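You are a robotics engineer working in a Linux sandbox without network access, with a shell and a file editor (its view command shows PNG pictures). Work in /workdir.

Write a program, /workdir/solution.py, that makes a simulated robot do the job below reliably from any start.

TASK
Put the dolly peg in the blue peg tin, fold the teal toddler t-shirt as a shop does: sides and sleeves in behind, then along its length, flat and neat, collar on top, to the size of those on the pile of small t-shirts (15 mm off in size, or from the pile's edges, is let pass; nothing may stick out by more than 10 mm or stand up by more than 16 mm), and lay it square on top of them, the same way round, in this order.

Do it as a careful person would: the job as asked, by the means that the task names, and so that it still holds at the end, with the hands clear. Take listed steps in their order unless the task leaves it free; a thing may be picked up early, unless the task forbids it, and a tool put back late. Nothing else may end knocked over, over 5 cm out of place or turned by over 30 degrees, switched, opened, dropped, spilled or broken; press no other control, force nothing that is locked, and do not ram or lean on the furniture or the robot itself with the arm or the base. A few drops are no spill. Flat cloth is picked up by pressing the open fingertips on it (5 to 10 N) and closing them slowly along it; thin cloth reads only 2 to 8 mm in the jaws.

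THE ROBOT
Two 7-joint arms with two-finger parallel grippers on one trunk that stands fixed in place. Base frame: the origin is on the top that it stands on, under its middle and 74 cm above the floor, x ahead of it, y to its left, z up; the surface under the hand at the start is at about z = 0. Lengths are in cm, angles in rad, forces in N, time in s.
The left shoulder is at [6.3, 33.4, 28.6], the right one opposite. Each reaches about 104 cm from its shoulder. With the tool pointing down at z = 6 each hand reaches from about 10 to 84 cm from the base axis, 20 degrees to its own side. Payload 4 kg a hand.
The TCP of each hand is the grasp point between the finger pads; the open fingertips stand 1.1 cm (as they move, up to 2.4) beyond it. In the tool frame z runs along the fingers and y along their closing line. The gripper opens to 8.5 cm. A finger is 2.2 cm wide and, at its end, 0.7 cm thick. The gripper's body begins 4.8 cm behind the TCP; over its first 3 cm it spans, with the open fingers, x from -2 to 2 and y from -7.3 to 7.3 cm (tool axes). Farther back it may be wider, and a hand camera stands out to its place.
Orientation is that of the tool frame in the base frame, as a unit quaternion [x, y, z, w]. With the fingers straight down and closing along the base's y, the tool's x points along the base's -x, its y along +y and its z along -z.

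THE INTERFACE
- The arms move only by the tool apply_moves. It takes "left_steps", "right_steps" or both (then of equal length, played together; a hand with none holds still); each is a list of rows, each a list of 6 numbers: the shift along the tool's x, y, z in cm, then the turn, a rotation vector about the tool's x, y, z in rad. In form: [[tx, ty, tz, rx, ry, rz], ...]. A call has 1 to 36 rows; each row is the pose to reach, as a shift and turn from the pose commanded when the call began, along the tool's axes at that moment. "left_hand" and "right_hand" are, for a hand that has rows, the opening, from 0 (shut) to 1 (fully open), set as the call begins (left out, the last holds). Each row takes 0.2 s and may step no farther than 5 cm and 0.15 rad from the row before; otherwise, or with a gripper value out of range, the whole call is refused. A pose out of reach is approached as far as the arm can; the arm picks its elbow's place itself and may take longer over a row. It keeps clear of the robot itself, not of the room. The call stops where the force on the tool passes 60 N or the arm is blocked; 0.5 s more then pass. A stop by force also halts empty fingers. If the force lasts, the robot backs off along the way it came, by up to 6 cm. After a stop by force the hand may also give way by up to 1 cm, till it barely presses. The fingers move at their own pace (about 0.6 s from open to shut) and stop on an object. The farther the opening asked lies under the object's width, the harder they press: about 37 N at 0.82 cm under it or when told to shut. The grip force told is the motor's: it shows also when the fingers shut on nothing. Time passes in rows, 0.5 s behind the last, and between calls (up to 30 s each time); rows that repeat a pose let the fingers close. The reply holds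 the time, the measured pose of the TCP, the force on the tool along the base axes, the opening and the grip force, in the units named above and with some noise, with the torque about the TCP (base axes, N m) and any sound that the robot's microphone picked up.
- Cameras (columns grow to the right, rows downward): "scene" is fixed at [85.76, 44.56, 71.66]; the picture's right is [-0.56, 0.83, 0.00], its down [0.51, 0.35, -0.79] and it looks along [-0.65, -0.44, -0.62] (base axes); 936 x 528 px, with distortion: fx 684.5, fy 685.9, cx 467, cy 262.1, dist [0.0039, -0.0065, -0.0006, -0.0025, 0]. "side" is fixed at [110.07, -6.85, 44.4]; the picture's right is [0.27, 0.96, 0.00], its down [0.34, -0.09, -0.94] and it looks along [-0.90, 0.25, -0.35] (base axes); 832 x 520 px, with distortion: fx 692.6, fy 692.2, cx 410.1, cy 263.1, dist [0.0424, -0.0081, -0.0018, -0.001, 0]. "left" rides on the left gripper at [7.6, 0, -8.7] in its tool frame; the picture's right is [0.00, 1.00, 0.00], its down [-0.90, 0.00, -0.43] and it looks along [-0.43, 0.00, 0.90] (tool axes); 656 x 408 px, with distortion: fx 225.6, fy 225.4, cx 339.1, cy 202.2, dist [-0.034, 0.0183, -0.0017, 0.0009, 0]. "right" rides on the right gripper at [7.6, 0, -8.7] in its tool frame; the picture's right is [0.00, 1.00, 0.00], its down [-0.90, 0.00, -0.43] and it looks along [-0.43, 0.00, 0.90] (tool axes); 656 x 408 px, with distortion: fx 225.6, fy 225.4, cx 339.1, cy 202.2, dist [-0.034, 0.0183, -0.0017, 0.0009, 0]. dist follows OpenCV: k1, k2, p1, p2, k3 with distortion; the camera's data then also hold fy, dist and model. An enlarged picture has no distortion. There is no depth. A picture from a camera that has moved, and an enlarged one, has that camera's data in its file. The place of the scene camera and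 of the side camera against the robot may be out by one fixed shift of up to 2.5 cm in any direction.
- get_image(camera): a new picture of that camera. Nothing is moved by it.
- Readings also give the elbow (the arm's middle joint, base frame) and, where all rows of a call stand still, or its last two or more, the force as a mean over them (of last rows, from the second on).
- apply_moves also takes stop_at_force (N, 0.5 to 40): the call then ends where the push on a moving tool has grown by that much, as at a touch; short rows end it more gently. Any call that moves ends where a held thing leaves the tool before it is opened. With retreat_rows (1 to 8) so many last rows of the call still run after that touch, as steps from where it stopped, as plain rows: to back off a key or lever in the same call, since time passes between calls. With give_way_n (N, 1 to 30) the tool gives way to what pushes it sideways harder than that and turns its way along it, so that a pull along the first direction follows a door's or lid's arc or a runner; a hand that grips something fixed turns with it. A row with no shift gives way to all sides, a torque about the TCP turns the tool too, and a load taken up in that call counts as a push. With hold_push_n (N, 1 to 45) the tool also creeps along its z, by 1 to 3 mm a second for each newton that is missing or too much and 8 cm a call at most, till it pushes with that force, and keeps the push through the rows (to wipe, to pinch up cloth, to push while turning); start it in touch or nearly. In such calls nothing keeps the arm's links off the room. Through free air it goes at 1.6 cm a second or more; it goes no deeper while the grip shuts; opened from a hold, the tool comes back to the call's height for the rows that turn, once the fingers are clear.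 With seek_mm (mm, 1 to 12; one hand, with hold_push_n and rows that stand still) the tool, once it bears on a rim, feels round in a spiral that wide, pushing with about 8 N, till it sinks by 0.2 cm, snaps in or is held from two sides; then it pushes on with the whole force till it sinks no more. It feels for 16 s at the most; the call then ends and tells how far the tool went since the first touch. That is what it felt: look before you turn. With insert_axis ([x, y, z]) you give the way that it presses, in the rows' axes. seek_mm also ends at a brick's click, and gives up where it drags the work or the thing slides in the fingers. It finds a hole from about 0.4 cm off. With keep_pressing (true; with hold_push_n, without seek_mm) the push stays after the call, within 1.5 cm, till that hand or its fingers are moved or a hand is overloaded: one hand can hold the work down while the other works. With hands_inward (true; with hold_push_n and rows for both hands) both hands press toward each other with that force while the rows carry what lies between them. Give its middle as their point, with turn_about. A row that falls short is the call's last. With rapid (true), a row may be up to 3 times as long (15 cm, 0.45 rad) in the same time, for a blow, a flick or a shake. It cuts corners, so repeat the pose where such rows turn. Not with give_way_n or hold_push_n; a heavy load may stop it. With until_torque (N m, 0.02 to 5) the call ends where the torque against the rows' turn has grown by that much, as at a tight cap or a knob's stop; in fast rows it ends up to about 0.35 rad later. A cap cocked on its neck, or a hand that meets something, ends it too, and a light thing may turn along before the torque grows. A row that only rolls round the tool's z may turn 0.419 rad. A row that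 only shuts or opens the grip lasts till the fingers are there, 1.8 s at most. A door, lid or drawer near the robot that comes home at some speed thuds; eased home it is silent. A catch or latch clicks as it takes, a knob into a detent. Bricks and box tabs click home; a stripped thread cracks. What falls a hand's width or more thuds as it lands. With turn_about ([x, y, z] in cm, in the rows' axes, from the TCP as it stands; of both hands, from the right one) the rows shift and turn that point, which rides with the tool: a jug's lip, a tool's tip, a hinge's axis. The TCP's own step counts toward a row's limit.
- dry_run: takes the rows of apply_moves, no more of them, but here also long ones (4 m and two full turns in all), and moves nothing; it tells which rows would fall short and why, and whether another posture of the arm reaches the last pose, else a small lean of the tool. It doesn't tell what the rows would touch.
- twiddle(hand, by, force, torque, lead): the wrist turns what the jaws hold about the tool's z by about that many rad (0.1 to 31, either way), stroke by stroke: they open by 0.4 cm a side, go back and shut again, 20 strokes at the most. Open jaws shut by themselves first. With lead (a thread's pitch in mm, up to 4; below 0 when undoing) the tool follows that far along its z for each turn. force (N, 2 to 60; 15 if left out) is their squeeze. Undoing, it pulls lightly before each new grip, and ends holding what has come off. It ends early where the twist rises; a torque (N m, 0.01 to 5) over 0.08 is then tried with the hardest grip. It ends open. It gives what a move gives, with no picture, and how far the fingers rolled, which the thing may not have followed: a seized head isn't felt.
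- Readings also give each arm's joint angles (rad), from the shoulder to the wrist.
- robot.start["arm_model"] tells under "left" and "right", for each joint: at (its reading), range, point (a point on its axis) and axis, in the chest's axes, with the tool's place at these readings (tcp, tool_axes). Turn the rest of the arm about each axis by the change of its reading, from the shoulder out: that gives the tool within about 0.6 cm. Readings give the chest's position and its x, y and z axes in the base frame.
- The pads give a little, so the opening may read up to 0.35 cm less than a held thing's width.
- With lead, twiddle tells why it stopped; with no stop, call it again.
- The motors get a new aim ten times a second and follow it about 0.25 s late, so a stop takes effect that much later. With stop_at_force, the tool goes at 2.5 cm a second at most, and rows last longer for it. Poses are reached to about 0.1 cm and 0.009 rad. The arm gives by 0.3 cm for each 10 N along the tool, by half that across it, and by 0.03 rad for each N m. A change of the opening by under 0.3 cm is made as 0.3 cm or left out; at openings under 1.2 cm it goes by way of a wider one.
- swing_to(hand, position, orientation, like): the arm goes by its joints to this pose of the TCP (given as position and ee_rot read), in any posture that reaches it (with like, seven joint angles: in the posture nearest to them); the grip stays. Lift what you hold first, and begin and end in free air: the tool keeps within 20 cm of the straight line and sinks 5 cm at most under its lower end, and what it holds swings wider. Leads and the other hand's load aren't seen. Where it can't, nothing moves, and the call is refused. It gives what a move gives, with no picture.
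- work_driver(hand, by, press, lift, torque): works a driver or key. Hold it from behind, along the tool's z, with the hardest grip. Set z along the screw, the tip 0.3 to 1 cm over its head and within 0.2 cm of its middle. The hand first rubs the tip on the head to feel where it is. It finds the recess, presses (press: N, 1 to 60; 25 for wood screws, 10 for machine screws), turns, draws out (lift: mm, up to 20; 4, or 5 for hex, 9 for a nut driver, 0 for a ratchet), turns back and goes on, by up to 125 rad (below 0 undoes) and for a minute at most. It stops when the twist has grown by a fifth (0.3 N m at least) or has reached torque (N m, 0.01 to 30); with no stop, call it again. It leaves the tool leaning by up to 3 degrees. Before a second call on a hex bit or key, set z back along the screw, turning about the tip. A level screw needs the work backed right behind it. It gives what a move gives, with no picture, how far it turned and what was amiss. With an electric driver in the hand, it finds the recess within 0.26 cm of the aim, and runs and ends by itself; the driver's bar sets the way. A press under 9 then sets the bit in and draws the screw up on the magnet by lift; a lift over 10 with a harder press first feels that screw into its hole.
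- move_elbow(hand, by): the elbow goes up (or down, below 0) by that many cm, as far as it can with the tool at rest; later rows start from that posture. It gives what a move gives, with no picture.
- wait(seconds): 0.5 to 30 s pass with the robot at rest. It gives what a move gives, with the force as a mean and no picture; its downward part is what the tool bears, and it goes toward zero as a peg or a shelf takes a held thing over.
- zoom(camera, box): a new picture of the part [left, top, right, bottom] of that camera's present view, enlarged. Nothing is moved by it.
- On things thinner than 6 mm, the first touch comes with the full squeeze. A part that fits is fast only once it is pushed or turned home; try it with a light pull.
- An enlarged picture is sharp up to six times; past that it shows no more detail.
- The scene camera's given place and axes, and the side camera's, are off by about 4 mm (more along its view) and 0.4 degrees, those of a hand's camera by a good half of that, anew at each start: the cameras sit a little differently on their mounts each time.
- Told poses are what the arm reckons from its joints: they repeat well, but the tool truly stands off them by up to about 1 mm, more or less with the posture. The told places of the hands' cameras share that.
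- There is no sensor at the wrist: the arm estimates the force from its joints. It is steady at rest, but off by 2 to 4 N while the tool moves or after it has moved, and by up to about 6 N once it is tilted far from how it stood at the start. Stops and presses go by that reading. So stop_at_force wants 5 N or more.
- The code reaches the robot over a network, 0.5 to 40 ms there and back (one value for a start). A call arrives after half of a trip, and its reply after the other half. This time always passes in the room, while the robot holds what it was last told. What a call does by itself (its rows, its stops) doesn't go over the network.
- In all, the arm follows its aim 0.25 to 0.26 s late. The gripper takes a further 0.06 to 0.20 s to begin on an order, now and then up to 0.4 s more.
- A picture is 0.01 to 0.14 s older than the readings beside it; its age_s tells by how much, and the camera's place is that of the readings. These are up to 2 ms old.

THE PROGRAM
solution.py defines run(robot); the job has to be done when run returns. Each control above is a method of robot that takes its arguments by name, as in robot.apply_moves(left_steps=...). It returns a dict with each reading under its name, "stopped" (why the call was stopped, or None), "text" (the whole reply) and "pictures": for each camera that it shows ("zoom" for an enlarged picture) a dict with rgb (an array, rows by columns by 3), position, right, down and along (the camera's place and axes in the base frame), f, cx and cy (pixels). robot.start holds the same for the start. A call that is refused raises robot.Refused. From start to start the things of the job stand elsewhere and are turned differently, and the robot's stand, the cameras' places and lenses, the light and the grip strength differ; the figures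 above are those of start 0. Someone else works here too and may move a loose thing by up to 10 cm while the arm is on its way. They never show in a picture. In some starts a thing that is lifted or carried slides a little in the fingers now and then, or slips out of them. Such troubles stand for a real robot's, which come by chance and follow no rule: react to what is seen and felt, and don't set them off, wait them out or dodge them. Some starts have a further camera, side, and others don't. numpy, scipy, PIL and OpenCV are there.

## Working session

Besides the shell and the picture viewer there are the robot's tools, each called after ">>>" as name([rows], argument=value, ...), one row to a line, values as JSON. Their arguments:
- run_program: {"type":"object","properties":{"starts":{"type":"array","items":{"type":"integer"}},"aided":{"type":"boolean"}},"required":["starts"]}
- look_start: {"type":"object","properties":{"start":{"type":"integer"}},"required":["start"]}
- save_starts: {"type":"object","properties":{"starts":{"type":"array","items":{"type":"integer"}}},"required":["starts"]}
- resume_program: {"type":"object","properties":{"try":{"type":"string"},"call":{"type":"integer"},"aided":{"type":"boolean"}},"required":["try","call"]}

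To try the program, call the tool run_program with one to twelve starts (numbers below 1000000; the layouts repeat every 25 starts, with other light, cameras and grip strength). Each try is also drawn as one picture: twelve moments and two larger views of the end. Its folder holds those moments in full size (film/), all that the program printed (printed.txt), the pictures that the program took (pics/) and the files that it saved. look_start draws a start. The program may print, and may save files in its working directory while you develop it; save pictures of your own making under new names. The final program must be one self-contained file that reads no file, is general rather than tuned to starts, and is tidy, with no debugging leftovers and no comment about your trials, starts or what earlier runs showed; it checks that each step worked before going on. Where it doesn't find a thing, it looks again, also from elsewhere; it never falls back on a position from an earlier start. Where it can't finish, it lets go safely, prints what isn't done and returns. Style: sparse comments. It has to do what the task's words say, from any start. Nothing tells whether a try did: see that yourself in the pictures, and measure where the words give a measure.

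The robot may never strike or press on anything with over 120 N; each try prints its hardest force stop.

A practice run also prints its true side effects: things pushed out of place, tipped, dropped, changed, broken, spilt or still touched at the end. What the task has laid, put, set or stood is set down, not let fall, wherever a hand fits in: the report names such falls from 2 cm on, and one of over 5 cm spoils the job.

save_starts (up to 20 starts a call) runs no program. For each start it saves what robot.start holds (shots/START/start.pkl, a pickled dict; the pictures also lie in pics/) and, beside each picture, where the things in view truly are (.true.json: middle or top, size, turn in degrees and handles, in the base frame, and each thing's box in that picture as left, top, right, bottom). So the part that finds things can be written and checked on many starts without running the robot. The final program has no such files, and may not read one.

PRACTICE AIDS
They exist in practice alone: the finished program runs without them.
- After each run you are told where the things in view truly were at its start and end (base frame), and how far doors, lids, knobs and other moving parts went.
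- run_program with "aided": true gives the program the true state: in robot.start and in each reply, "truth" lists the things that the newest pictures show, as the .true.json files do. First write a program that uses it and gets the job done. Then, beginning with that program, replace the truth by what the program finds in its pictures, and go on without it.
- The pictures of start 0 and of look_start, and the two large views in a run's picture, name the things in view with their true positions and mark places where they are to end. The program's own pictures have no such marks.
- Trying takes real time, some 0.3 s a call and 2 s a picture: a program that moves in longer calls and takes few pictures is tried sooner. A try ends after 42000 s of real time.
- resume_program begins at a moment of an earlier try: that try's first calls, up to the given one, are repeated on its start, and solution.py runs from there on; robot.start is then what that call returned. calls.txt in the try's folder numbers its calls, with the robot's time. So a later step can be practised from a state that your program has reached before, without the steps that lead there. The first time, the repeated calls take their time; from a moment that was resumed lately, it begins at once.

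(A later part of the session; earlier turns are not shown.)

```bash
cd /workdir; cat src/g_fold.py src/h_run.py
```

```text
Move = namedtuple("Move", "poses hands cost stage frame")
CORNERS, OUTS = np.array([HEM, CUFF]), np.array([HEM_OUT, CUFF_OUT])
SIDE_RIMS, SIDE_IN = np.array([(14.45, -16.7), (21.45, 8.5)]), unit(left_of(CUFF - HEM))
SIDE_WAY = -along(heading(SIDE_IN) + 0.13)
KITE = np.array([(2, 1), (9, -22), (9, -36), (3, -46), (-3, -46), (-9, -36), (-9, -22), (-2, 1)])
BOTH, LENGTH = np.array([-1, 1]), np.ptp(PATTERN[:, 1])
# The stages at which the shirt is on the pile, and how far askew it may lie at each.
ON_PILE = {"stacked": 0.5, "pressed": 0.7}
TIP_INSET, EDGE_INSET, GRIP_X = 1.4, 0.6, 6.8
PACKET_INSET, PACKET_JAWS = 1.8, 5.0
# How far the cloth comes to lie beyond the fingers, and how much the packet grows on its way.
FIRST_LEAD, SIDE_LEAD, HEM_LEAD, PACKET_LEAD, GROWTH = 2.5, 2.0, 2.0, 4.3, np.array([0.35, 1.2])
TOLERANCE, THICKNESS, PILE_TOP = 1.5, 3.1, Room.LOW - 0.2


def hold_tips(tips):
    return Hold(np.array([tip.point - TIP_INSET * tip.out for tip in tips]), np.array([heading(tip.out) for tip in tips]))


def hold_rim(points, inward, inset=EDGE_INSET):
    """The hold with the jaws across the cloth's rim."""
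    return Hold(points + inset * inward, heading(left_of(inward)))


def hold_corners(cloth, tips):
    """The hold at the ends of the rim that runs between two corners."""
    a, b = (tip.point for tip in tips)
    inward = unit(left_of(b - a))
    inward *= np.sign(dot(inward, cloth.middle - a))
    return hold_rim(np.array([cloth.rim(p + 1.8 * unit(q - p), inward) for p, q in ((a, b), (b, a))]), inward)


def hold_side(frames, side):
    return hold_rim(frames.place(SIDE_RIMS * (side, 1)), frames.way([SIDE_IN * (side, 1)]))


def side_crease(side, offset):
    return Crease(math.pi * (side < 0), offset)


def both_ways(frames, half, y):
    """The ends of a level hold in the frames, in either order."""
    return np.array([frames.place([(-k * half, y), (k * half, y)]) for k in BOTH])


class ShirtWork:
    """Spreads, folds and stacks the shirt, with a look at it before each move."""

    def __init__(self, worker, tin, shots):
        self.worker, self.room, self.planner, self.tin = worker, worker.room, worker.planner, tin
        self.catalogue = Catalogue()
        seen = [mask for mask in (find_shirt(worker.view(shot, TABLE, 1.0)) for shot in shots) if mask is not None]
        self.place = TABLE.middle(max(seen, key=np.sum)) if seen else STATIONS[2]
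        self.pile = worker.locate("pile", find_pile)[0]
        self.size = self.pile.size + (0.7, 1.1)
        self.width, self.length = self.size - GROWTH
        self.stage, self.angle, self.folded_at, self.slides = "heap", 0.0, [], 0

    def run(self):
        """Starts afresh from whatever turns out badly, and grows less strict as the rounds go by."""
        checked = False
        for slack in np.interp(np.arange(120), (0, 40, 90, 110), (1.25, TOLERANCE - 0.05, TOLERANCE, 3)):
            cloth = self.see()
            block = cloth.block(self.angle)
            log('        slack', fm(slack, 2), 'flaws', fm([self.flaw(block, z) for z in (self.size, self.size + (-0.2, 0.7), (self.width - 0.2, LENGTH + 0.5))]), 'offset', fm(self.offset(cloth, block)), 'askew', fm(self.askew(block)))  # DEV
            flaw = self.flaw(block, self.size) if self.faces_right(cloth, block) else np.inf
            miss = max(flaw, self.offset(cloth, block))
            if self.stage in ON_PILE and flaw < slack + 0.8 and self.slides and ON_PILE[self.stage] < self.askew(block) < 6:
                self.square(block)
            elif self.stage == "stacked" and miss < slack + 0.8:
                self.stage = "pressed" if self.press_flat(cloth) < THICKNESS + slack - 1.25 else "heap"
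            elif self.stage == "pressed" and miss < slack + 0.1 * checked:
                if self.tin.aside:
                    self.tin.put_back()
                    checked = True
                elif miss > TOLERANCE:
                    break
                else:
                    return
            elif self.stage == "packet" and self.flaw(block, self.size + (-0.2, 0.7)) < slack + 0.3:
                self.stack(cloth, block)
            elif self.stage in ("strip", "packet") and self.flaw(block, (self.width - 0.2, LENGTH + 0.5)) < slack + 0.3:
                self.fold_length(cloth, block)
            elif not self.tin.set_aside():
                self.open_or_fold(cloth)
        raise Trouble("the t-shirt would not lie neatly enough")

    def see(self):
        places = [self.place] + list(STATIONS)
        for tries in range(7):
            if not places:
                break
            over = places.pop(0)
            shot = self.worker.look(over)
            self.room.follow(self.worker.view(shot, TABLE, 3.2))
            z = Room.LOW + 1.0 if self.stage in ON_PILE else {"heap": 1.0, "packet": 1.2}.get(self.stage, 0.5)
            mask = find_shirt(self.worker.view(shot, TABLE, z))
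            if mask is None:
                continue
            centre, radius = cv2.minEnclosingCircle(TABLE.outline(mask).astype(np.float32))
            self.place = np.array(centre)
            if norm(self.place - over) + radius > 29 and tries < 4:
                places.insert(0, self.place)
                continue
            view = self.worker.closeup(shot, self.place, radius + 3, z, self.stage not in ("strip", "packet", *ON_PILE))
            if (mask := find_shirt(view)) is not None:
                return Cloth(view, mask)
        raise Trouble("the t-shirt is not found")

    def flaw(self, block, size):
        """How far the block is from being a clean rectangle of that size."""
        return max(np.abs(block.size - size).max(), 1.4 * block.ragged)

    def faces_right(self, cloth, block):
        """Whether the print is on top and toward the foot, as it is when the collar is where it belongs."""
        return cloth.print_area > 20 and block.frame.local(cloth.grid.middle(cloth.print))[1] < 0

    def askew(self, block):
        """How far the block's corners have to go for it to lie square on the pile."""
        corners = rectangle(self.size)
        return np.abs(self.pile.frame.local(block.frame.place(corners)) - corners).max()

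    def offset(self, cloth, block):
        """How far the block is from the pile's edges, going by where the pile was and by what shows of it."""
        corners = self.pile.frame.local(block.frame.place(rectangle(block.size)))
        shows = cloth.field[cloth.red & (TABLE.sample(self.room.inside, cloth.places, 0) > 1)]
        return max(np.abs(corners - rectangle(self.size)).max(), -shows.min(initial=0) - 1.5)

    def strain(self, keys):
        return self.planner.strain(self.room.stood_on(keys))

    def outlook(self, keys):
        """The cost of a later move."""
        return self.strain(keys) + self.room.footing(keys[1][..., :2])

    def moves(self, stage, keys, frames, middle, costs=0.0):
        """The safe moves through the keys; frames and middle tell where each would leave the shirt."""
        places, angles = frames.place([middle]).reshape(-1, 2), np.ravel(frames.angle)
        return [Move(r.poses, r.hands, r.cost, stage, Frame(places[r.index % len(angles)], angles[r.index % len(angles)]))
                for r in self.planner.routes(self.room.stood_on(leaving(keys)), costs)]

    def lays(self, stage, hold, outlines, keys, later, middle):
        """The moves that lay the shirt where there is room for it; keys and later costs are functions of its frames."""
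        if self.strain(pinching(hold)) > 30:
            log('        out of reach', stage, fm(hold.points), fm(self.strain(pinching(hold))))  # DEV
            return []
        frames, costs = self.planner.placements(outlines, lambda f: np.atleast_2d(self.strain(keys(f))).min(0) + later(f))
        self.parts = frames, costs, np.atleast_2d(self.strain(keys(frames))).min(0), later(frames)  # DEV
        return self.moves(stage, keys(frames), frames, middle, costs)

    def make(self, moves, opening=JAWS):
        """Makes the cheapest move that the arms can follow; False if there is none."""
        move, done = self.worker.handle(sorted(moves, key=lambda move: move.cost), opening)
        if done:
            self.stage, (self.place, self.angle) = move.stage, move.frame
            self.folded_at += [move.frame] * (move.stage == "side")
        return move is not None

    def open_or_fold(self, cloth):
        lie = cloth.lie(self.catalogue)
        if lie.misfit < 1.2 and cloth.area > 620:
            if self.stage in ("side", "strip") and self.is_half_folded(cloth, lie) and self.make(self.fold_side(cloth, lie)):
                return
            if self.spread(cloth, lie):
                return
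        tips = cloth.tips()
        if self.stage == "kite" and tips:
            ends = [max(tips, key=lambda tip: tip.merit + 0.4 * end * dot(tip.point, along(self.angle))) for end in BOTH]
            span = norm(ends[0].point - ends[1].point)
            if span > 39.5 and self.make(self.hang(hold_tips(ends), span - 2 * TIP_INSET + 0.5, "hung")):
                return
            tips = ends[:1] + tips
        else:
            trail = -along(self.angle) * (0.08 if self.stage in ("hung", "cuffs") else 0)
            tips.sort(key=lambda tip: self.planner.chance.normal(0, 0.25) - tip.merit - dot(tip.point, trail))
        if not any(self.make(self.take_tip(hold_tips([tip]))) for tip in tips):
            raise Trouble("no corner of the t-shirt is in reach")

    def take_tip(self, hold):
        """Hangs the shirt from one corner and lays it out, so that its tail is the corner farthest from that."""
        return self.lays("kite", hold, [(KITE, 1), (rectangle((6, DRAG)) - (0, 46 + DRAG / 2), 0.3)],
                         lambda f: laying(hold, f.centre, along(f.angle), 46),
                         lambda f: self.outlook(pinching(Hold(f.place([(0, 0), (0, -42)]), f.angle))), (0, -21))

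    def hang(self, hold, span, stage):
        """Hangs the shirt from two far corners and lays it out, which leaves one crease between them."""
        def later(frames):
            if stage == "cuffs":
                return self.outlook(pinching(hold_rim(frames.place([(-12.7, -28), (12.7, -28)]), along(frames.angle))))
            cuffs = [Hold(frames.place([(k * half, 0), (-k * 12, -25)]), frames.angle + [math.pi / 2, -k * 0.6]) for k in BOTH]
            return np.mean([self.outlook(pinching(both)) for both in cuffs], 0)

        half = span / 2
        outline = np.array([(half + 1, 1), (half, -6), (15, -12), (14, -28), (-14, -28), (-15, -12), (-half, -6), (-half - 1, 1)])
        return self.lays(stage, hold, [(outline, 1), (rectangle((26, DRAG)) - (0, 28 + DRAG / 2), 0.2)],
                         lambda f: laying(hold, both_ways(f, half, 0), along(f.angle), 29), later, (0, -10))

    def side_tips(self, cloth, lie, side):
        places = lie.place(CORNERS * (side, 1))
        outs = unit(places - lie.place((CORNERS - 2 * OUTS) * (side, 1)))
        return [cloth.tip(out, place, 4) for out, place in zip(outs, places)]

    def span(self, lie, hold):
        """How far apart the hands may go without straining any layer that they hold."""
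        a, b = (lie.under(point) for point in hold.points)
        return norm(a[:, None] - b).min()

    def spread(self, cloth, lie):
        """Hangs the shirt from two free corners that have its crease fall open."""
        tips = {side: self.side_tips(cloth, lie, side) for side in BOTH}
        miss = {side: norm([tip.point for tip in tips[side]] - lie.place(CORNERS * (side, 1))) for side in BOTH}
        cover = {side: np.array([lie.covered(p) for p in CORNERS * (side, 1)]) for side in BOTH}
        creased, fall = lie.crease is not NO_CREASE, along(lie.crease.angle)
        log('        corners miss', fm(list(miss.values())), 'cover', fm(list(cover.values())), 'creased', creased)  # DEV
        free = [side for side in BOTH if cover[side][0] < -1 and miss[side][0] < 5.5]
        holds = {side: hold_corners(cloth, tips[side]) for side in free
                 if cover[side][1] < 1 and (not creased or dot(fall, SIDE_IN * (side, 1)) > 0.6)}
        leads = {side: -side if cloth.print_area > 12 else side for side in BOTH}
        clean = [side for side in holds if miss[side].max() < 2 and self.span(lie, holds[side]) > 23.5]
        if self.make([move for side in clean for move in self.first_fold(holds[side], leads[side])]):
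            return True
        for side in sorted(holds, key=lambda side: miss[side].max()):
            if self.make(self.take_side(holds[side], self.span(lie, holds[side]), leads[side])):
                return True
        if len(free) == 2 and (not creased or fall[1] > -0.3):
            hem = hold_corners(cloth, [tips[side][0] for side in BOTH])
            if self.make(self.take_hem(hem, self.span(lie, hem))):
                return True
        cuffs = hold_tips([tips[side][1] for side in BOTH])
        return (max(cover[side][1] for side in BOTH) < 2 and self.stage != "cuffs"
                and self.make(self.hang(cuffs, self.span(lie, cuffs), "cuffs")))

    def open_lays(self, hold, way, keys):
        def later(frames):
            sides = np.sort([self.outlook(pinching(hold_side(frames, side))) for side in BOTH], 0)
            crossing = np.maximum(0, -np.sin(frames.angle[:, 0]) * math.sin(self.best_heading) - 0.1)
            return sides[0] + 0.2 * np.minimum(sides[1], 25) + 60 * crossing

        outlines = [(np.clip(PATTERN, (-HEM[0], -99), (HEM[0], 99)), 0.7), (PATTERN, 0.3), (PATTERN - DRAG * np.array(way), 0)]
        return self.lays("open", hold, outlines, keys, later, (0, 0))

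    def take_hem(self, hold, span):
        """Hangs the shirt from its hem and lays it out."""
        return self.open_lays(hold, (0, -1), lambda f: laying(hold, both_ways(f, span / 2, HEM[1] + 1.5), -along(f.angle), 39, LAY_PITCH))

    def take_side(self, hold, span, lead):
        """Hangs the shirt from a hem corner and a cuff, and lays it face down with that side on the lead."""
        held = (SIDE_RIMS[0] + EDGE_INSET * SIDE_IN + np.outer((0, span), unit(CUFF - HEM))) * (lead, 1)
        return self.open_lays(hold, (lead, 0), lambda f: laying(hold, f.place(held), f.way([SIDE_WAY * (lead, 1)]), 41, LAY_PITCH))

    def first_fold(self, hold, lead):
        """Lays the shirt face down by one side, and folds that side in without letting go."""
        def keys(frames):
            laid = laying(hold, frames.place(held), frames.way([SIDE_WAY * (lead, 1)]), 41)
            return folding(laid, frames.place(side_crease(lead, self.width / 2 + FIRST_LEAD / 2).mirrored(held)), 1.4)

        held, (outlines, later) = (SIDE_RIMS + EDGE_INSET * SIDE_IN) * (lead, 1), self.folding_needs(lead)
        return self.lays("side", hold, outlines, keys, later, (-4 * lead, 0))

    def folding_needs(self, lead):
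        """The outlines that need room for folding, and the cost of the later moves; it is higher where folding has gone wrong."""
        def later(frames):
            hem, waist = (frames.place([(-GRIP_X, y), (GRIP_X, y)]) for y in (HEM[1], 0))
            near = [(norm(frames.centre - old.centre) / 10) ** 2 + (wrap(frames.angle - old.angle) / 0.4) ** 2 for old in self.folded_at]
            return (self.outlook(self.side_fold(hold_side(frames, -lead), frames, side_crease(-lead, half)))
                    + self.outlook(self.length_fold(hem, frames, PATTERN[:, 1].max(), 0, 0.3))
                    + self.outlook(self.onto_pile(waist, frames, True)) + sum(3 * np.exp(-gap[:, 0]) for gap in near))

        half = self.width / 2
        return [(np.clip(PATTERN, (-half, -99), (half, 99)), 6), (np.minimum(PATTERN, (-half, 99)) * (lead, 1), 0.7),
                (np.maximum(PATTERN, (half, -99)) * (lead, 1), 0.3), (PATTERN - (DRAG * lead, 0), 0.03)], later

    def best_heading(self):
        """How the shirt is best headed for folding."""
        frames, costs = min((self.planner.placements(*self.folding_needs(lead)) for lead in BOTH), key=lambda found: found[1][0])
        log('        berth', fm(frames.centre[0, 0]), fm(np.degrees(frames.angle[0, 0]) % 360), fm(costs[0]))  # DEV
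        return frames.angle[0, 0]

    def is_half_folded(self, cloth, lie):
        return (lie.misfit < 0.5 and cloth.print_area < 8 and abs(math.sin(lie.crease.angle)) < 0.08
                and abs(lie.crease.offset - self.width / 2) < 1.5)

    def side_fold(self, hold, frame, crease):
        ends = crease._replace(offset=crease.offset + SIDE_LEAD / 2).mirrored(frame.local(hold.points))
        return folding(pinching(hold), frame.place(ends), 1.4)

    def fold_side(self, cloth, lie):
        hold = hold_corners(cloth, self.side_tips(cloth, lie, -int(np.sign(math.cos(lie.crease.angle)))))
        crease = Crease(lie.crease.angle + math.pi, self.width - lie.crease.offset)
        return self.moves("strip", self.side_fold(hold, lie.frame, crease), lie.frame, (0, 0))

    def length_fold(self, rims, frame, top, pull, pitch):
        hold, back = hold_rim(rims, along(frame.angle)), -pull * along(frame.angle)
        ends = Crease(math.pi / 2, top - self.length - HEM_LEAD / 2).mirrored(frame.local(hold.points))
        return folding(pinching(hold) + [pose(hold.points + back, 1.0, hold.yaws)], frame.place(ends) + back, 2.0, pitch)

    def foot(self, cloth, block):
        """Two points on the rim at the block's foot."""
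        places = block.frame.place([(side * GRIP_X, -block.size[1] / 2) for side in BOTH])
        return np.array([cloth.rim(place, along(block.frame.angle)) for place in places])

    def fold_length(self, cloth, block):
        """Folds the hem up to the shoulders, after pulling the strip back if the hands need the room."""
        rims, moves = self.foot(cloth, block), []
        for pull, pitch in itertools.product((0, 3, 6, 9), (FOLD_PITCH, 0.3, 0)):
            keys = self.length_fold(rims, block.frame, block.size[1] / 2, pull, pitch)
            moves += self.moves("packet", keys, block.frame, (0, self.length / 2 - pull), 0.06 * pull + 2 * (FOLD_PITCH - pitch) ** 2)
        if not self.make(moves):
            self.stage = "heap"

    def carrying(self, hold, frames, turn_over, floor):
        ends = frames.place([(side * GRIP_X, PACKET_LEAD - self.size[1] / 2) for side in (-BOTH if turn_over else BOTH)])
        return stacking(hold, ends, -along(frames.angle), 19, floor)

    def onto_pile(self, rims, frame, turn_over):
        return self.carrying(hold_rim(rims, along(frame.angle), PACKET_INSET), self.pile.frame, turn_over, Room.LOW)

    def stack(self, cloth, block):
        """Takes the packet by its fold, so that both halves are held, and lays it collar up on the pile."""
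        self.stage, self.slides = "heap", 4
        with contextlib.suppress(Trouble):
            self.pile = self.worker.locate("pile", find_pile)[0]
            rims, turn_over = self.foot(cloth, block), cloth.print_area < 20
            moves = self.moves("stacked", self.onto_pile(rims, block.frame, turn_over), self.pile.frame, (0, 0))
            self.stage = "packet"
            if not (self.make(moves, PACKET_JAWS) or turn_over and self.make(self.turn_packet(rims, block.frame), PACKET_JAWS)):
                self.stage = "heap"

    def turn_packet(self, rims, frame):
        """Lays the packet collar up at a place from which the hands can get it onto the pile."""
        hold, outline, foot = hold_rim(rims, along(frame.angle), PACKET_INSET), rectangle(self.size), np.c_[BOTH * GRIP_X, [-self.size[1] / 2] * 2]
        return self.lays("packet", hold, [(outline, 6), (outline + (0, DRAG), 1)], lambda f: self.carrying(hold, f, True, 0.2),
                         lambda f: self.outlook(self.onto_pile(f.place(foot), f, False)), (0, 0))

    def square(self, block):
        """Slides the packet to its place, and a little toward the collar, as patting spreads it the other way."""
        spots = np.array([[(-6, y), (6, y)] for y in (0, 2.5)])
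        ends = self.pile.frame.place(spots + (0, 0.2))
        self.worker.slide(block.frame.place(spots), ends, (block.frame.angle, self.pile.frame.angle), PILE_TOP)
        self.stage, self.slides = "stacked", self.slides - 1

    def press_flat(self, cloth):
        """Pats the packet wherever it stands up, and gives its thickness."""
        frame, bounds = self.pile.frame, self.pile.size / 2 - (1.5, 3.5)
        for rounds_left in range(3, -1, -1):
            grid, heights = self.worker.heights(frame.centre, 14, Room.LOW + np.arange(-1.5, 7, 0.1))
            places = frame.local(grid.all_places())
            over = np.where(cloth.depth(grid.all_places()) > 0.5, np.nan_to_num(heights) - PILE_TOP, 0)
            over = ndimage.grey_opening(over, footprint=grid.disc(0.4))
            log('        thickness', fm(over.max()), 'median', fm(np.median(over[over > 0])))  # DEV
            keep(f'relief{rounds_left}', (grid.corner, heights, over))  # DEV
            if over.max() < THICKNESS - 0.5 or not rounds_left:
                break
            spots = []
            while over.max() > THICKNESS - 1 and len(spots) < 8:
                spot = places[np.unravel_index(over.argmax(), over.shape)]
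                over[(np.abs(places - spot) < (2.0, 3.5)).all(-1)] = 0
                spots.append(np.clip(spot, -bounds, bounds))
            self.worker.pat(frame.place(sorted(spots, key=heading)), frame.angle, PILE_TOP)
        return over.max()


def run(robot):
    worker, tin = Worker(robot), None
    undone = ["the peg is not in the tin", "the t-shirt is not neatly folded on the pile"]
    try:
        shots = worker.survey()
        peg = PegWork(worker)
        peg.run(shots)
        del undone[0]
        tin = TinWork(peg)
        ShirtWork(worker, tin, shots).run()
        print("The peg is in the tin and the t-shirt lies folded on the pile.")
    except (Trouble, robot.Refused) as trouble:
        worker.give_up()
        if tin:
            with contextlib.suppress(Trouble, robot.Refused):
                tin.put_back()
            undone += ["the tin is not back in its place"] * tin.aside
        print(f"Not finished ({trouble}): {'; '.join(undone)}.")
```

```bash
cd /workdir; cat src/d_plan.py src/c_shirt.py
```

```text
Hold = namedtuple("Hold", "points yaws")
Route = namedtuple("Route", "poses hands index cost")
PRESS_Z, DRAG, ARCH = 0.05, 5.0, 0.55
LAY_PITCH, FOLD_PITCH = 0.25, 0.7


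def path(keys):
    """Keys of poses [..., hold, 6] as paths [..., hold, key, 6]."""
    return np.stack(np.broadcast_arrays(*keys), -2)


def pinching(hold):
    return [pose(hold.points, z, hold.yaws) for z in (8, PRESS_Z)]


def leaving(keys):
    """The keys, and one more that draws the fingers out along themselves."""
    back = -4.5 * pointing(keys[-1])
    return keys + [keys[-1] + pose(back, back[..., 2], 0)]


def lifting(hold, starts, way, depth, rises=0.0):
    """Keys that lift the cloth till it hangs free and bring the held points over the starts, each higher by its rise."""
    middles = [p.mean(-2, keepdims=True) for p in (hold.points, starts)]
    before, after = hold.points - middles[0], starts - middles[1]
    if starts.shape[-2] == 2:
        turn = wrap(heading(after) - heading(before))[..., :1]
    else:
        turn = wrap(heading(way) - hold.yaws)
    keys, top = pinching(hold), depth + 7
    for t, spread, z in ((0, 0.3, 0.4 * top), (0, 1, top - 3), (0.25, 1, top), (0.5, 1, top), (0.75, 1, top), (1, 1, top - 5)):
        reach = norm(before) + (norm(after) - norm(before)) * spread
        place = middles[0] + (middles[1] - middles[0]) * t + along(heading(before) + turn * t) * reach[..., None]
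        keys.append(pose(place, z + rises * spread, hold.yaws + turn * t))
    return keys


def laying(hold, ends, way, depth, pitch=0.0):
    """Keys that lift the cloth and lay it down along way, drawing it straight, with the fingers trailing by pitch."""
    ahead = dot(ends - ends.mean(-2, keepdims=True), way)
    keys = lifting(hold, ends - way * (depth + DRAG + 2 + ahead[..., None]), way, depth, ahead)
    yaws, lean = keys[-1][..., 3], -way * pitch
    low = pose(ends - way * 4, 3.3, yaws, lean)
    return keys + [keys[-1] + (low - keys[-1]) * t for t in (0.25, 0.5, 0.7, 0.85, 1)] + [pose(ends, 0.9, yaws, lean)]


def folding(keys, ends, end_z, pitch=FOLD_PITCH):
    """The keys, and more that take the held points over in an arch to the ends, where the fingers trail by pitch."""
    start = keys[-1]
    shift = ends - start[..., :2]
    end = pose(ends, end_z, start[..., 3], -unit(shift) * pitch)
    rise = pose((0, 0), 0.8 + ARCH * norm(shift) / 2, 0)
    return keys + [start + (end - start) * (1 - math.cos(a)) / 2 + rise * math.sin(a) for a in np.arange(1, 7) * math.pi / 6]


def stacking(hold, ends, way, depth, floor):
    """Keys that lift a packet by one end and lay it down along way on a floor."""
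    keys = lifting(hold, ends - way * (depth + DRAG), way, depth + floor - 3)
    end, bulge = pose(ends, floor + 1.5, keys[-1][..., 3]), pose(way * 2, 2, 0)
    return keys + [keys[-1] + (end - keys[-1]) * t + bulge * math.sin(t * math.pi) for t in (0.25, 0.5, 0.75, 1)]


def gaps(balls, radii, others, other_radii):
    """How far each ball is from the nearest of the others."""
    squares = sum((balls[..., None, k] - others[..., None, :, k]) ** 2 for k in range(3))
    return (np.sqrt(squares) - other_radii).min(-1) - radii


class Planner:
    """Finds routes that keep the arms in reach and clear of everything. A route's poses run by key and hand."""

    BODY = np.array([(0, 0, 3)] + [(-0.7 - 0.37 * (z - 10), 0, z) for z in range(10, 71, 6)], np.float32)
    BODY_RADII = np.array([7.0] + [5.3] * 11, np.float32)
    HOME = np.array([36.0, 0.0])
    # The ways to bend a pair of poses: any at all, or each hand's yaw and its lean with and across that, and a shift of both.
    ANY_BEND = np.eye(12).reshape(12, 2, 6) * (5, 5, 5, 0.3, 0.3, 0.3)
    CLOTH_BEND = np.concatenate([ANY_BEND[[3, 4, 5, 9, 10, 11]], ANY_BEND[:2] + ANY_BEND[6:8]])
    PINCH_STIFFNESS = (3.0, 0.6, 12.0) * 2 + (1e5,) * 2
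    LAY_STIFFNESS = (0.5, 0.35, 0.15) * 2 + (1e5,) * 2
    HANG_STIFFNESS = (0.1, 0.03, 0.03) * 2 + (1e5,) * 2
    CARRY_STIFFNESS = (0.05, 0.02, 0.02) * 2 + (0.05,) * 2

    def __init__(self, arms, room):
        self.arms, self.room, self.chance = [arms[s] for s in SIDES], room, np.random.default_rng(0)
        self.tried = []  # DEV
        parks = [np.array([46.0, 51.0 * SIGN[s]]) for s in SIDES]
        self.parked = np.array([pose(p, 26, arm.inward(p)) for p, arm in zip(parks, self.arms)])

    def spare(self, poses):
        """How far the pairs of poses keep from each of their limits; the first is that the arms don't cross."""
        radii, hand = Arm.RADII, Arm.HAND_BALLS
        balls = [np.asfortranarray(arm.balls(poses[:, i]), np.float32) for i, arm in enumerate(self.arms)]
        between, middle = poses[:, 0, :2] - poses[:, 1, :2], poses[..., :2].mean(1)
        ahead = unit(sum(unit(middle - arm.base) for arm in self.arms) + (0.3, 0))
        spare = [3 * (dot(between, left_of(ahead)) + 0.4 * norm(between))[:, None]]
        for i, (arm, own) in enumerate(zip(self.arms, balls)):
            q = poses[:, i]
            elbow, wrist, reach = arm.joints(q)
            elbow_out = dot(elbow[:, :2] - arm.base, unit(wrist[:, :2] - arm.base))
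            spare += [gaps(own[:, 5:], radii[5:], balls[1 - i], radii) - 1.3,
                      gaps(own[:, 7:], radii[7:], self.BODY, self.BODY_RADII) - 1.5,
                      gaps(own[:, hand], radii[hand], own[:, :6], radii[:6]) - 3.5,
                      self.room.headroom(own[:, hand]) - radii[hand],
                      np.c_[2 * reach - 1, 0.1 * (elbow_out - 4), (2.8 - np.abs(arm.twist(q))) * 20, (1.3 - norm(q[:, 4:])) * 20]]
        return np.concatenate(spare, 1, dtype=np.float32)

    def faults(self, poses):
        """By how much the pairs of poses miss their limits, rounded off where they just meet them."""
        flat = poses.reshape(-1, 2, 6)
        spare = np.concatenate([self.spare(np.asfortranarray(flat[i:i + 1000])) for i in range(0, len(flat), 1000)])
        return np.ascontiguousarray((np.sqrt(spare ** 2 + 0.2) - spare) / 2).reshape(poses.shape[:-2] + (-1,))

    def bend(self, poses, ways, stiffness, free=1.0, rough=False):
        """The routes [route, key, hand, 6] bent to meet their limits, their costs, and their worst faults."""
        ahead, count = along(poses[..., 3]), len(ways)
        nudges, u = 0.01 * np.eye(count + 1, count, -1)[:, None, None], np.zeros(poses.shape[:2] + (count,))

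        def bent(u):
            d = np.tensordot(u, ways, 1) * free
            return poses + np.concatenate([d[..., :4], d[..., 4:5] * ahead + d[..., 5:] * left_of(ahead)], -1)

        rounds, smooth = (4, 0.0) if rough else (14, 0.15)
        for _ in range(rounds):
            faults = self.faults(bent(u + nudges))
            slopes = np.moveaxis(faults[1:] - faults[0], 0, -2) * 100
            kinks = -np.diff(u, 2, axis=1, prepend=u[:, :1], append=u[:, -1:])
            pull = slopes @ faults[0, ..., None] + (stiffness * u + smooth * kinks)[..., None]
            step = np.linalg.solve(slopes @ slopes.swapaxes(-1, -2) + np.eye(count) * (stiffness + 0.5)[..., None], pull)[..., 0]
            u -= step / np.maximum(1, norm(step) / 1.5)[..., None]
        poses = bent(u)
        faults = self.faults(poses)
        if not rough:
            faults = np.concatenate([faults, self.faults((poses[:, 1:] + poses[:, :-1]) / 2) / 2], 1)
        costs = (faults ** 2).sum((1, 2)) + (stiffness * u ** 2).sum((1, 2)) + smooth * (np.diff(u, axis=1) ** 2).sum((1, 2))
        return poses, costs, faults.max((1, 2))

    def choices(self, paths):
        """Each way to give the paths [path, hold, key, 6] to the hands, and those hands; a hand without one is parked."""
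        count, found = paths.shape[1], []
        for hands, flips in itertools.product(itertools.permutations(range(2), count), itertools.product((0, math.pi), repeat=count)):
            poses = np.tile(self.parked, (len(paths), paths.shape[2], 1, 1))
            for q, hand, flip in zip(paths.swapaxes(0, 1), hands, flips):
                twist = self.arms[hand].twist(q) - flip
                turns = np.round((twist.max(-1) + twist.min(-1)) / (4 * math.pi))[..., None]
                poses[..., hand, :] = q + pose((0, 0), 0, flip + 2 * math.pi * turns)
            found.append((poses, hands))
        return map(np.array, zip(*found))

    def attempts(self, keys, picks, rough):
        """Bends the likeliest choices for each path through the keys. Results run by pick, then by path."""
        kept = np.arange(len(keys))[1::2] if rough else np.arange(len(keys))
        paths = path(keys)[..., kept, :]
        poses, hands = self.choices(paths.reshape((-1,) + paths.shape[-3:]))
        faults = self.faults(poses)
        order = np.argsort((faults.max(-1) + 2 * faults[..., 0]).sum(-1), 0)[:picks]
        poses, hands = np.concatenate(poses[order, np.arange(order.shape[1])]), hands[order.ravel()]
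        free = (hands[..., None] == np.arange(2)).any(1)[:, None, :, None]
        z = np.where(free, poses[..., 2:3], 99).min(2)
        kinds = [kept[:, None] == 1, z < 6, z > np.maximum(20, z.max(1, keepdims=True) - 4)]
        stiffness = np.select(kinds, [self.PINCH_STIFFNESS, self.LAY_STIFFNESS, self.CARRY_STIFFNESS], self.HANG_STIFFNESS)
        count = 8 if z.max() > 20 else 6
        return hands, *self.bend(poses, self.CLOTH_BEND[:count], stiffness[..., :count], free, rough)

    def strain(self, keys):
        """A quick guess at the cost of each path through the keys, of which the second is the pinch."""
        _, _, costs, worst = self.attempts(keys, 2, True)
        return (costs + 8 * np.maximum(0, worst - 0.4)).reshape((2,) + path(keys).shape[:-3]).min(0)

    def routes(self, keys, costs=0.0):
        """Safe routes along any of the paths through the keys, the cheapest first."""
        costs = np.broadcast_to(costs, path(keys).shape[:-3]).ravel()
        hands, poses, bends, worst = self.attempts(keys, 3 if len(costs) > 6 else 8, False)
        index = np.arange(len(hands)) % len(costs)
        costs = costs[index] + bends
        self.tried += [(self.faults(q), q) for q in poses[np.argsort(worst)[:3]]]  # DEV
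        return [Route(poses[i], tuple(hands[i].tolist()), index[i], costs[i]) for i in np.argsort(costs) if worst[i] < 1]

    def rigid_routes(self, keys, costs):
        """Like routes, for a load that allows no bending."""
        paths = path(keys)
        poses, hands = self.choices(paths.reshape((-1,) + paths.shape[-3:]))
        faults = self.faults(poses)
        costs = np.broadcast_to(costs, paths.shape[:-3]).ravel() + (faults ** 2).sum((2, 3))
        safe = np.argwhere(faults.max((2, 3)) < 0.8)
        return sorted((Route(poses[c, i], tuple(hands[c].tolist()), i, costs[c, i]) for c, i in safe), key=lambda route: route.cost)

    def flights(self, start, goal):
        """Safe routes through the air that go round each arm's own base, with the hands well apart."""
        paces = np.array([(1, 1), (0.5, 2.5), (2.5, 0.5)])[:, None]
        t = ((1 - np.cos(np.linspace(0, math.pi, 17)[1:-1, None])) / 2) ** paces
        bases = np.array([arm.base for arm in self.arms])
        out, back = start[:, :2] - bases, goal[:, :2] - bases
        poses = start + (goal - start) * t[..., None]
        radius = norm(out) + (norm(back) - norm(out)) * t
        places = bases + along(heading(out) + (heading(back) - heading(out)) * t) * radius[..., None]
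        between = places - places[..., ::-1, :]
        poses[..., :2] = places + unit(between) * np.maximum(0, 12 - norm(between) / 2)[..., None]
        poses[..., 2] = np.maximum(poses[..., 2], 12)
        poses, costs, worst = self.bend(poses, self.ANY_BEND, np.full(t.shape[:2] + (12,), 0.07))
        return [np.concatenate([poses[i], [goal]]) for i in np.argsort(costs + (0, 1, 1)) if worst[i] < 1]

    def placements(self, outlines, judge):
        """The best frames for a piece of work, and their costs. Each outline's weight tells how much it needs the top under it."""
        lattice = Grid((0, 0), 60, 0.3).all_places().reshape(-1, 2)
        parts = [np.vstack([dense(o, 2.5), lattice[SHEET.sample(SHEET.filled(o), lattice, 0) > 0.5]]) for o, _ in outlines]
        points, (snags, falls) = np.vstack(parts), self.room.hazards()
        weights = np.concatenate([np.full(len(part), weight) for part, (_, weight) in zip(parts, outlines)])

        def frames(spots):
            return Frame(spots[:, None, :2], spots[:, 2:])

        def ground(spots):
            places = frames(spots).place(points)
            return (TABLE.sample(snags, places, 0).sum(-1) + TABLE.sample(falls, places, 10) @ weights
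                    + (norm(np.average(places, 1, weights) - self.HOME) / 12) ** 2)

        centres, spots = Grid(self.HOME, np.array([36, 54]), 1 / 3).all_places().reshape(-1, 2), []
        for angle in np.arange(24) * math.pi / 12:
            turned = np.c_[centres + self.chance.uniform(-1.5, 1.5, 2), np.full(len(centres), angle)]
            spots.append(turned[np.argsort(ground(turned))[np.arange(12) * np.arange(6, 18) // 6]])
        spots = np.vstack(spots)
        costs = ground(spots) + judge(frames(spots))
        for parents, spread in ((20, 2.0), (15, 1.5), (10, 1.0), (5, 0.6)):
            near = np.repeat(spots[np.argsort(costs)[:parents]], 60 // parents, 0)
            near += self.chance.normal(0, spread, near.shape) * (1, 1, 0.06)
            spots, costs = np.vstack([spots, near]), np.r_[costs, ground(near) + judge(frames(near))]
        best = []
        for i in np.argsort(costs):
            if len(best) < 12 and all(norm((spots[i] - spots[j]) * (1, 1, 20)) > 0.5 * len(best) for j in best):
                best.append(i)
        return frames(spots[best]), costs[best]


HEM, CUFF = np.array([14.5, -18.5]), np.array([22.4, 10.0])
HEM_OUT, CUFF_OUT = unit([1.0, -1.0]), unit([1.0, 0.2])
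HALF = np.array([HEM, (14.3, 3.8), (18.0, 3.0), CUFF, (12.3, 15.8), (5.9, 18.6), (4.8, 19.8), (2.5, 18.7), (0, 18.4)])
PATTERN = np.vstack([HALF, HALF[-2::-1] * [-1, 1]])
SHEET = Grid((0, 0), 60, 4)
PATTERN_DEPTH = SHEET.depth(SHEET.filled(PATTERN)) - 0.1
Tip = namedtuple("Tip", "point out merit")
Block = namedtuple("Block", "frame size ragged")


def dense(polygon, step):
    return np.vstack([np.linspace(a, b, int(norm(b - a) / step) + 1, endpoint=False)
                      for a, b in zip(polygon, np.roll(polygon, -1, 0))])


class Crease(namedtuple("Crease", "angle offset")):
    """A line across the pattern; what lies beyond it is turned over."""

    def beyond(self, p):
        return dot(p, along(self.angle)) - self.offset

    def mirrored(self, p):
        return p - 2 * self.beyond(p)[..., None] * along(self.angle)

    def folded(self, p):
        return np.where(self.beyond(p)[..., None] > 0, self.mirrored(p), p)

    def depth(self, p):
        layers = SHEET.sample(PATTERN_DEPTH, [p, self.mirrored(p)], -30)
        return np.minimum(-self.beyond(p), layers.max(0))


NO_CREASE = Crease(0.0, 50.0)


class Lie(namedtuple("Lie", "frame crease misfit")):
    """How the shirt lies, if it is flat but for one crease."""

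    def place(self, p):
        return self.frame.place(self.crease.folded(p))

    def under(self, place):
        """The points of the pattern that lie at a place, one for each layer."""
        p = self.frame.local(place)
        layers = np.array([p, self.crease.mirrored(p)])
        depths = SHEET.sample(PATTERN_DEPTH, layers, -30)
        return layers[depths >= min(-1.5, depths.max())]

    def covered(self, p):
        """How deep the pattern's point p lies inside the other layer."""
        return SHEET.sample(PATTERN_DEPTH, [self.crease.mirrored(p)], -30)[0]


class Catalogue:
    """The pattern's outlines under all single creases, to be matched at any turn."""

    RADII, TURNS = np.arange(4, 28, 1.5), np.arange(72) * math.pi / 36

    def __init__(self):
        self.polar = self.RADII[:, None, None] * along(self.TURNS)
        cells = Grid((0, 0), 30, 1).all_places()
        self.creases = [Crease(a, d) for a in self.TURNS[::2] for d in np.arange(0, 24, 2.0)]
        self.middles = [cells[c.depth(cells) > 0].mean(0) for c in self.creases]
        self.shapes = np.array([self.signature(c.depth(m + self.polar)) for c, m in zip(self.creases, self.middles)])

    def signature(self, depth):
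        return np.clip(depth, -2, 2) * np.sqrt(self.RADII)[:, None]

    def guesses(self, cloth, count):
        seen = self.signature(cloth.depth(Frame(cloth.middle, 0.0).place(self.polar)))
        overlap = np.fft.irfft((np.fft.rfft(seen) * np.fft.rfft(self.shapes).conj()).sum(1))
        cost = (self.shapes ** 2).sum((1, 2)) - 2 * overlap.max(1)
        for i in np.argsort(cost)[:count]:
            angle = self.TURNS[overlap[i].argmax()]
            yield np.r_[cloth.middle - Frame(0, angle).way(self.middles[i]), angle, self.creases[i]]


class Cloth:
    """The shirt as seen from above."""

    def __init__(self, view, mask):
        self.view = view  # DEV
        self.grid, self.mask, self.places = view.grid, mask, view.grid.all_places()
        self.area, self.middle = self.grid.area(mask), self.grid.middle(mask)
        self.edge, self.field = self.grid.outline(mask), self.grid.depth(mask)
        self.shade = ndimage.gaussian_gradient_magnitude(np.log(view.rgb[..., 1] + 2), 0.15 * self.grid.scale) * self.grid.scale
        self.red = self.grid.opened(view.red(), 0.4)
        self.print = self.grid.opened(view.printed() & (self.field > 0.5), 0.25)
        self.print_area = self.grid.area(self.print)

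    def depth(self, p):
        return self.grid.sample(self.field, p, -20)

    def extreme(self, way, near, within):
        """The point of the outline that lies farthest along way, near a place."""
        gaps = norm(self.edge - near)
        edge = self.edge[gaps <= max(within, gaps.min())]
        reach = edge @ way
        return edge[reach > reach.max() - 0.15].mean(0)

    def rim(self, near, inward):
        """Where the cloth begins, going inward past a place."""
        line = near + np.linspace(-3, 4, 71)[:, None] * inward
        inside = self.depth(line) > 0
        return line[inside.argmax()] if inside.any() else near

    def tip(self, way, near, within):
        """A corner of the outline. A sharp one with no other edges near it is likely a single layer."""
        point = self.extreme(way, near, within)
        gaps = norm(self.places - point)
        out = unit(point - self.places[self.mask & (gaps < 3.5)].mean(0))
        inner = self.shade[(self.field > 0.55) & (gaps < 4)]
        rough = np.percentile(inner, 90) if len(inner) else 1.0
        return Tip(point, out, -10 * max(self.mask[gaps < 3].mean(), 0.24) - 3 * rough)

    def tips(self):
        disc = self.grid.disc(3.0).astype(np.float32)
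        share = self.grid.sample(cv2.filter2D(self.mask.astype(np.float32), -1, disc / disc.sum()), self.edge, 1)
        found = []
        for p in self.edge[np.argsort(share)[:np.count_nonzero(share < 0.42)]]:
            if all(norm(p - tip.point) > 4 for tip in found):
                found.append(self.tip(unit(p - self.places[self.mask & (norm(self.places - p) < 3.5)].mean(0)), p, 1.5))
        return found

    def lie(self, catalogue):
        edge, rim = self.edge[::6], dense(PATTERN, 1.5)

        def misses(x):
            frame, crease = Frame(x[:2], x[2]), Crease(*x[3:])
            return np.r_[crease.depth(frame.local(edge)), np.minimum(self.depth(frame.place(crease.folded(rim))), 0)]

        fits = [optimize.least_squares(misses, x, loss="cauchy", f_scale=0.5, x_scale=[1, 1, 0.05, 0.05, 1], max_nfev=30)
                for x in catalogue.guesses(self, 14)]
        best = min(fits, key=lambda fit: fit.cost)
        x = best.x
        crease = Crease(*x[3:]) if Crease(*x[3:]).beyond(PATTERN).max() > 2.5 else NO_CREASE
        return Lie(Frame(x[:2], x[2]), crease, np.minimum(np.abs(best.fun), 3).sum() / len(edge))

    def block(self, angle):
        """The folded shirt as a rectangle headed about that way, and how far anything sticks out of it."""
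        for _ in range(3):
            frame = Frame(self.middle, angle)
            x, y = frame.local(self.edge).T
            band = (y > y.min() + 2) & (y < y.max() - 4.5)
            sides = [band & (k * x > 0) for k in (-1, 1)]
            if min(side.sum() for side in sides) < 20:
                return Block(frame, np.zeros(2), 99.0)
            angle -= np.mean([np.polyfit(y[side], x[side], 1)[0] for side in sides])
        low = np.array([np.median(x[sides[0]]), np.median(y[(y < 0) & (np.abs(x) < 0.7 * x.max())])])
        high = np.array([np.median(x[sides[1]]), y.max()])
        ragged = max(low[0] - x.min(), x.max() - high[0], low[1] - y.min())
        return Block(Frame(frame.place((low + high) / 2), frame.angle), high - low, ragged)
```

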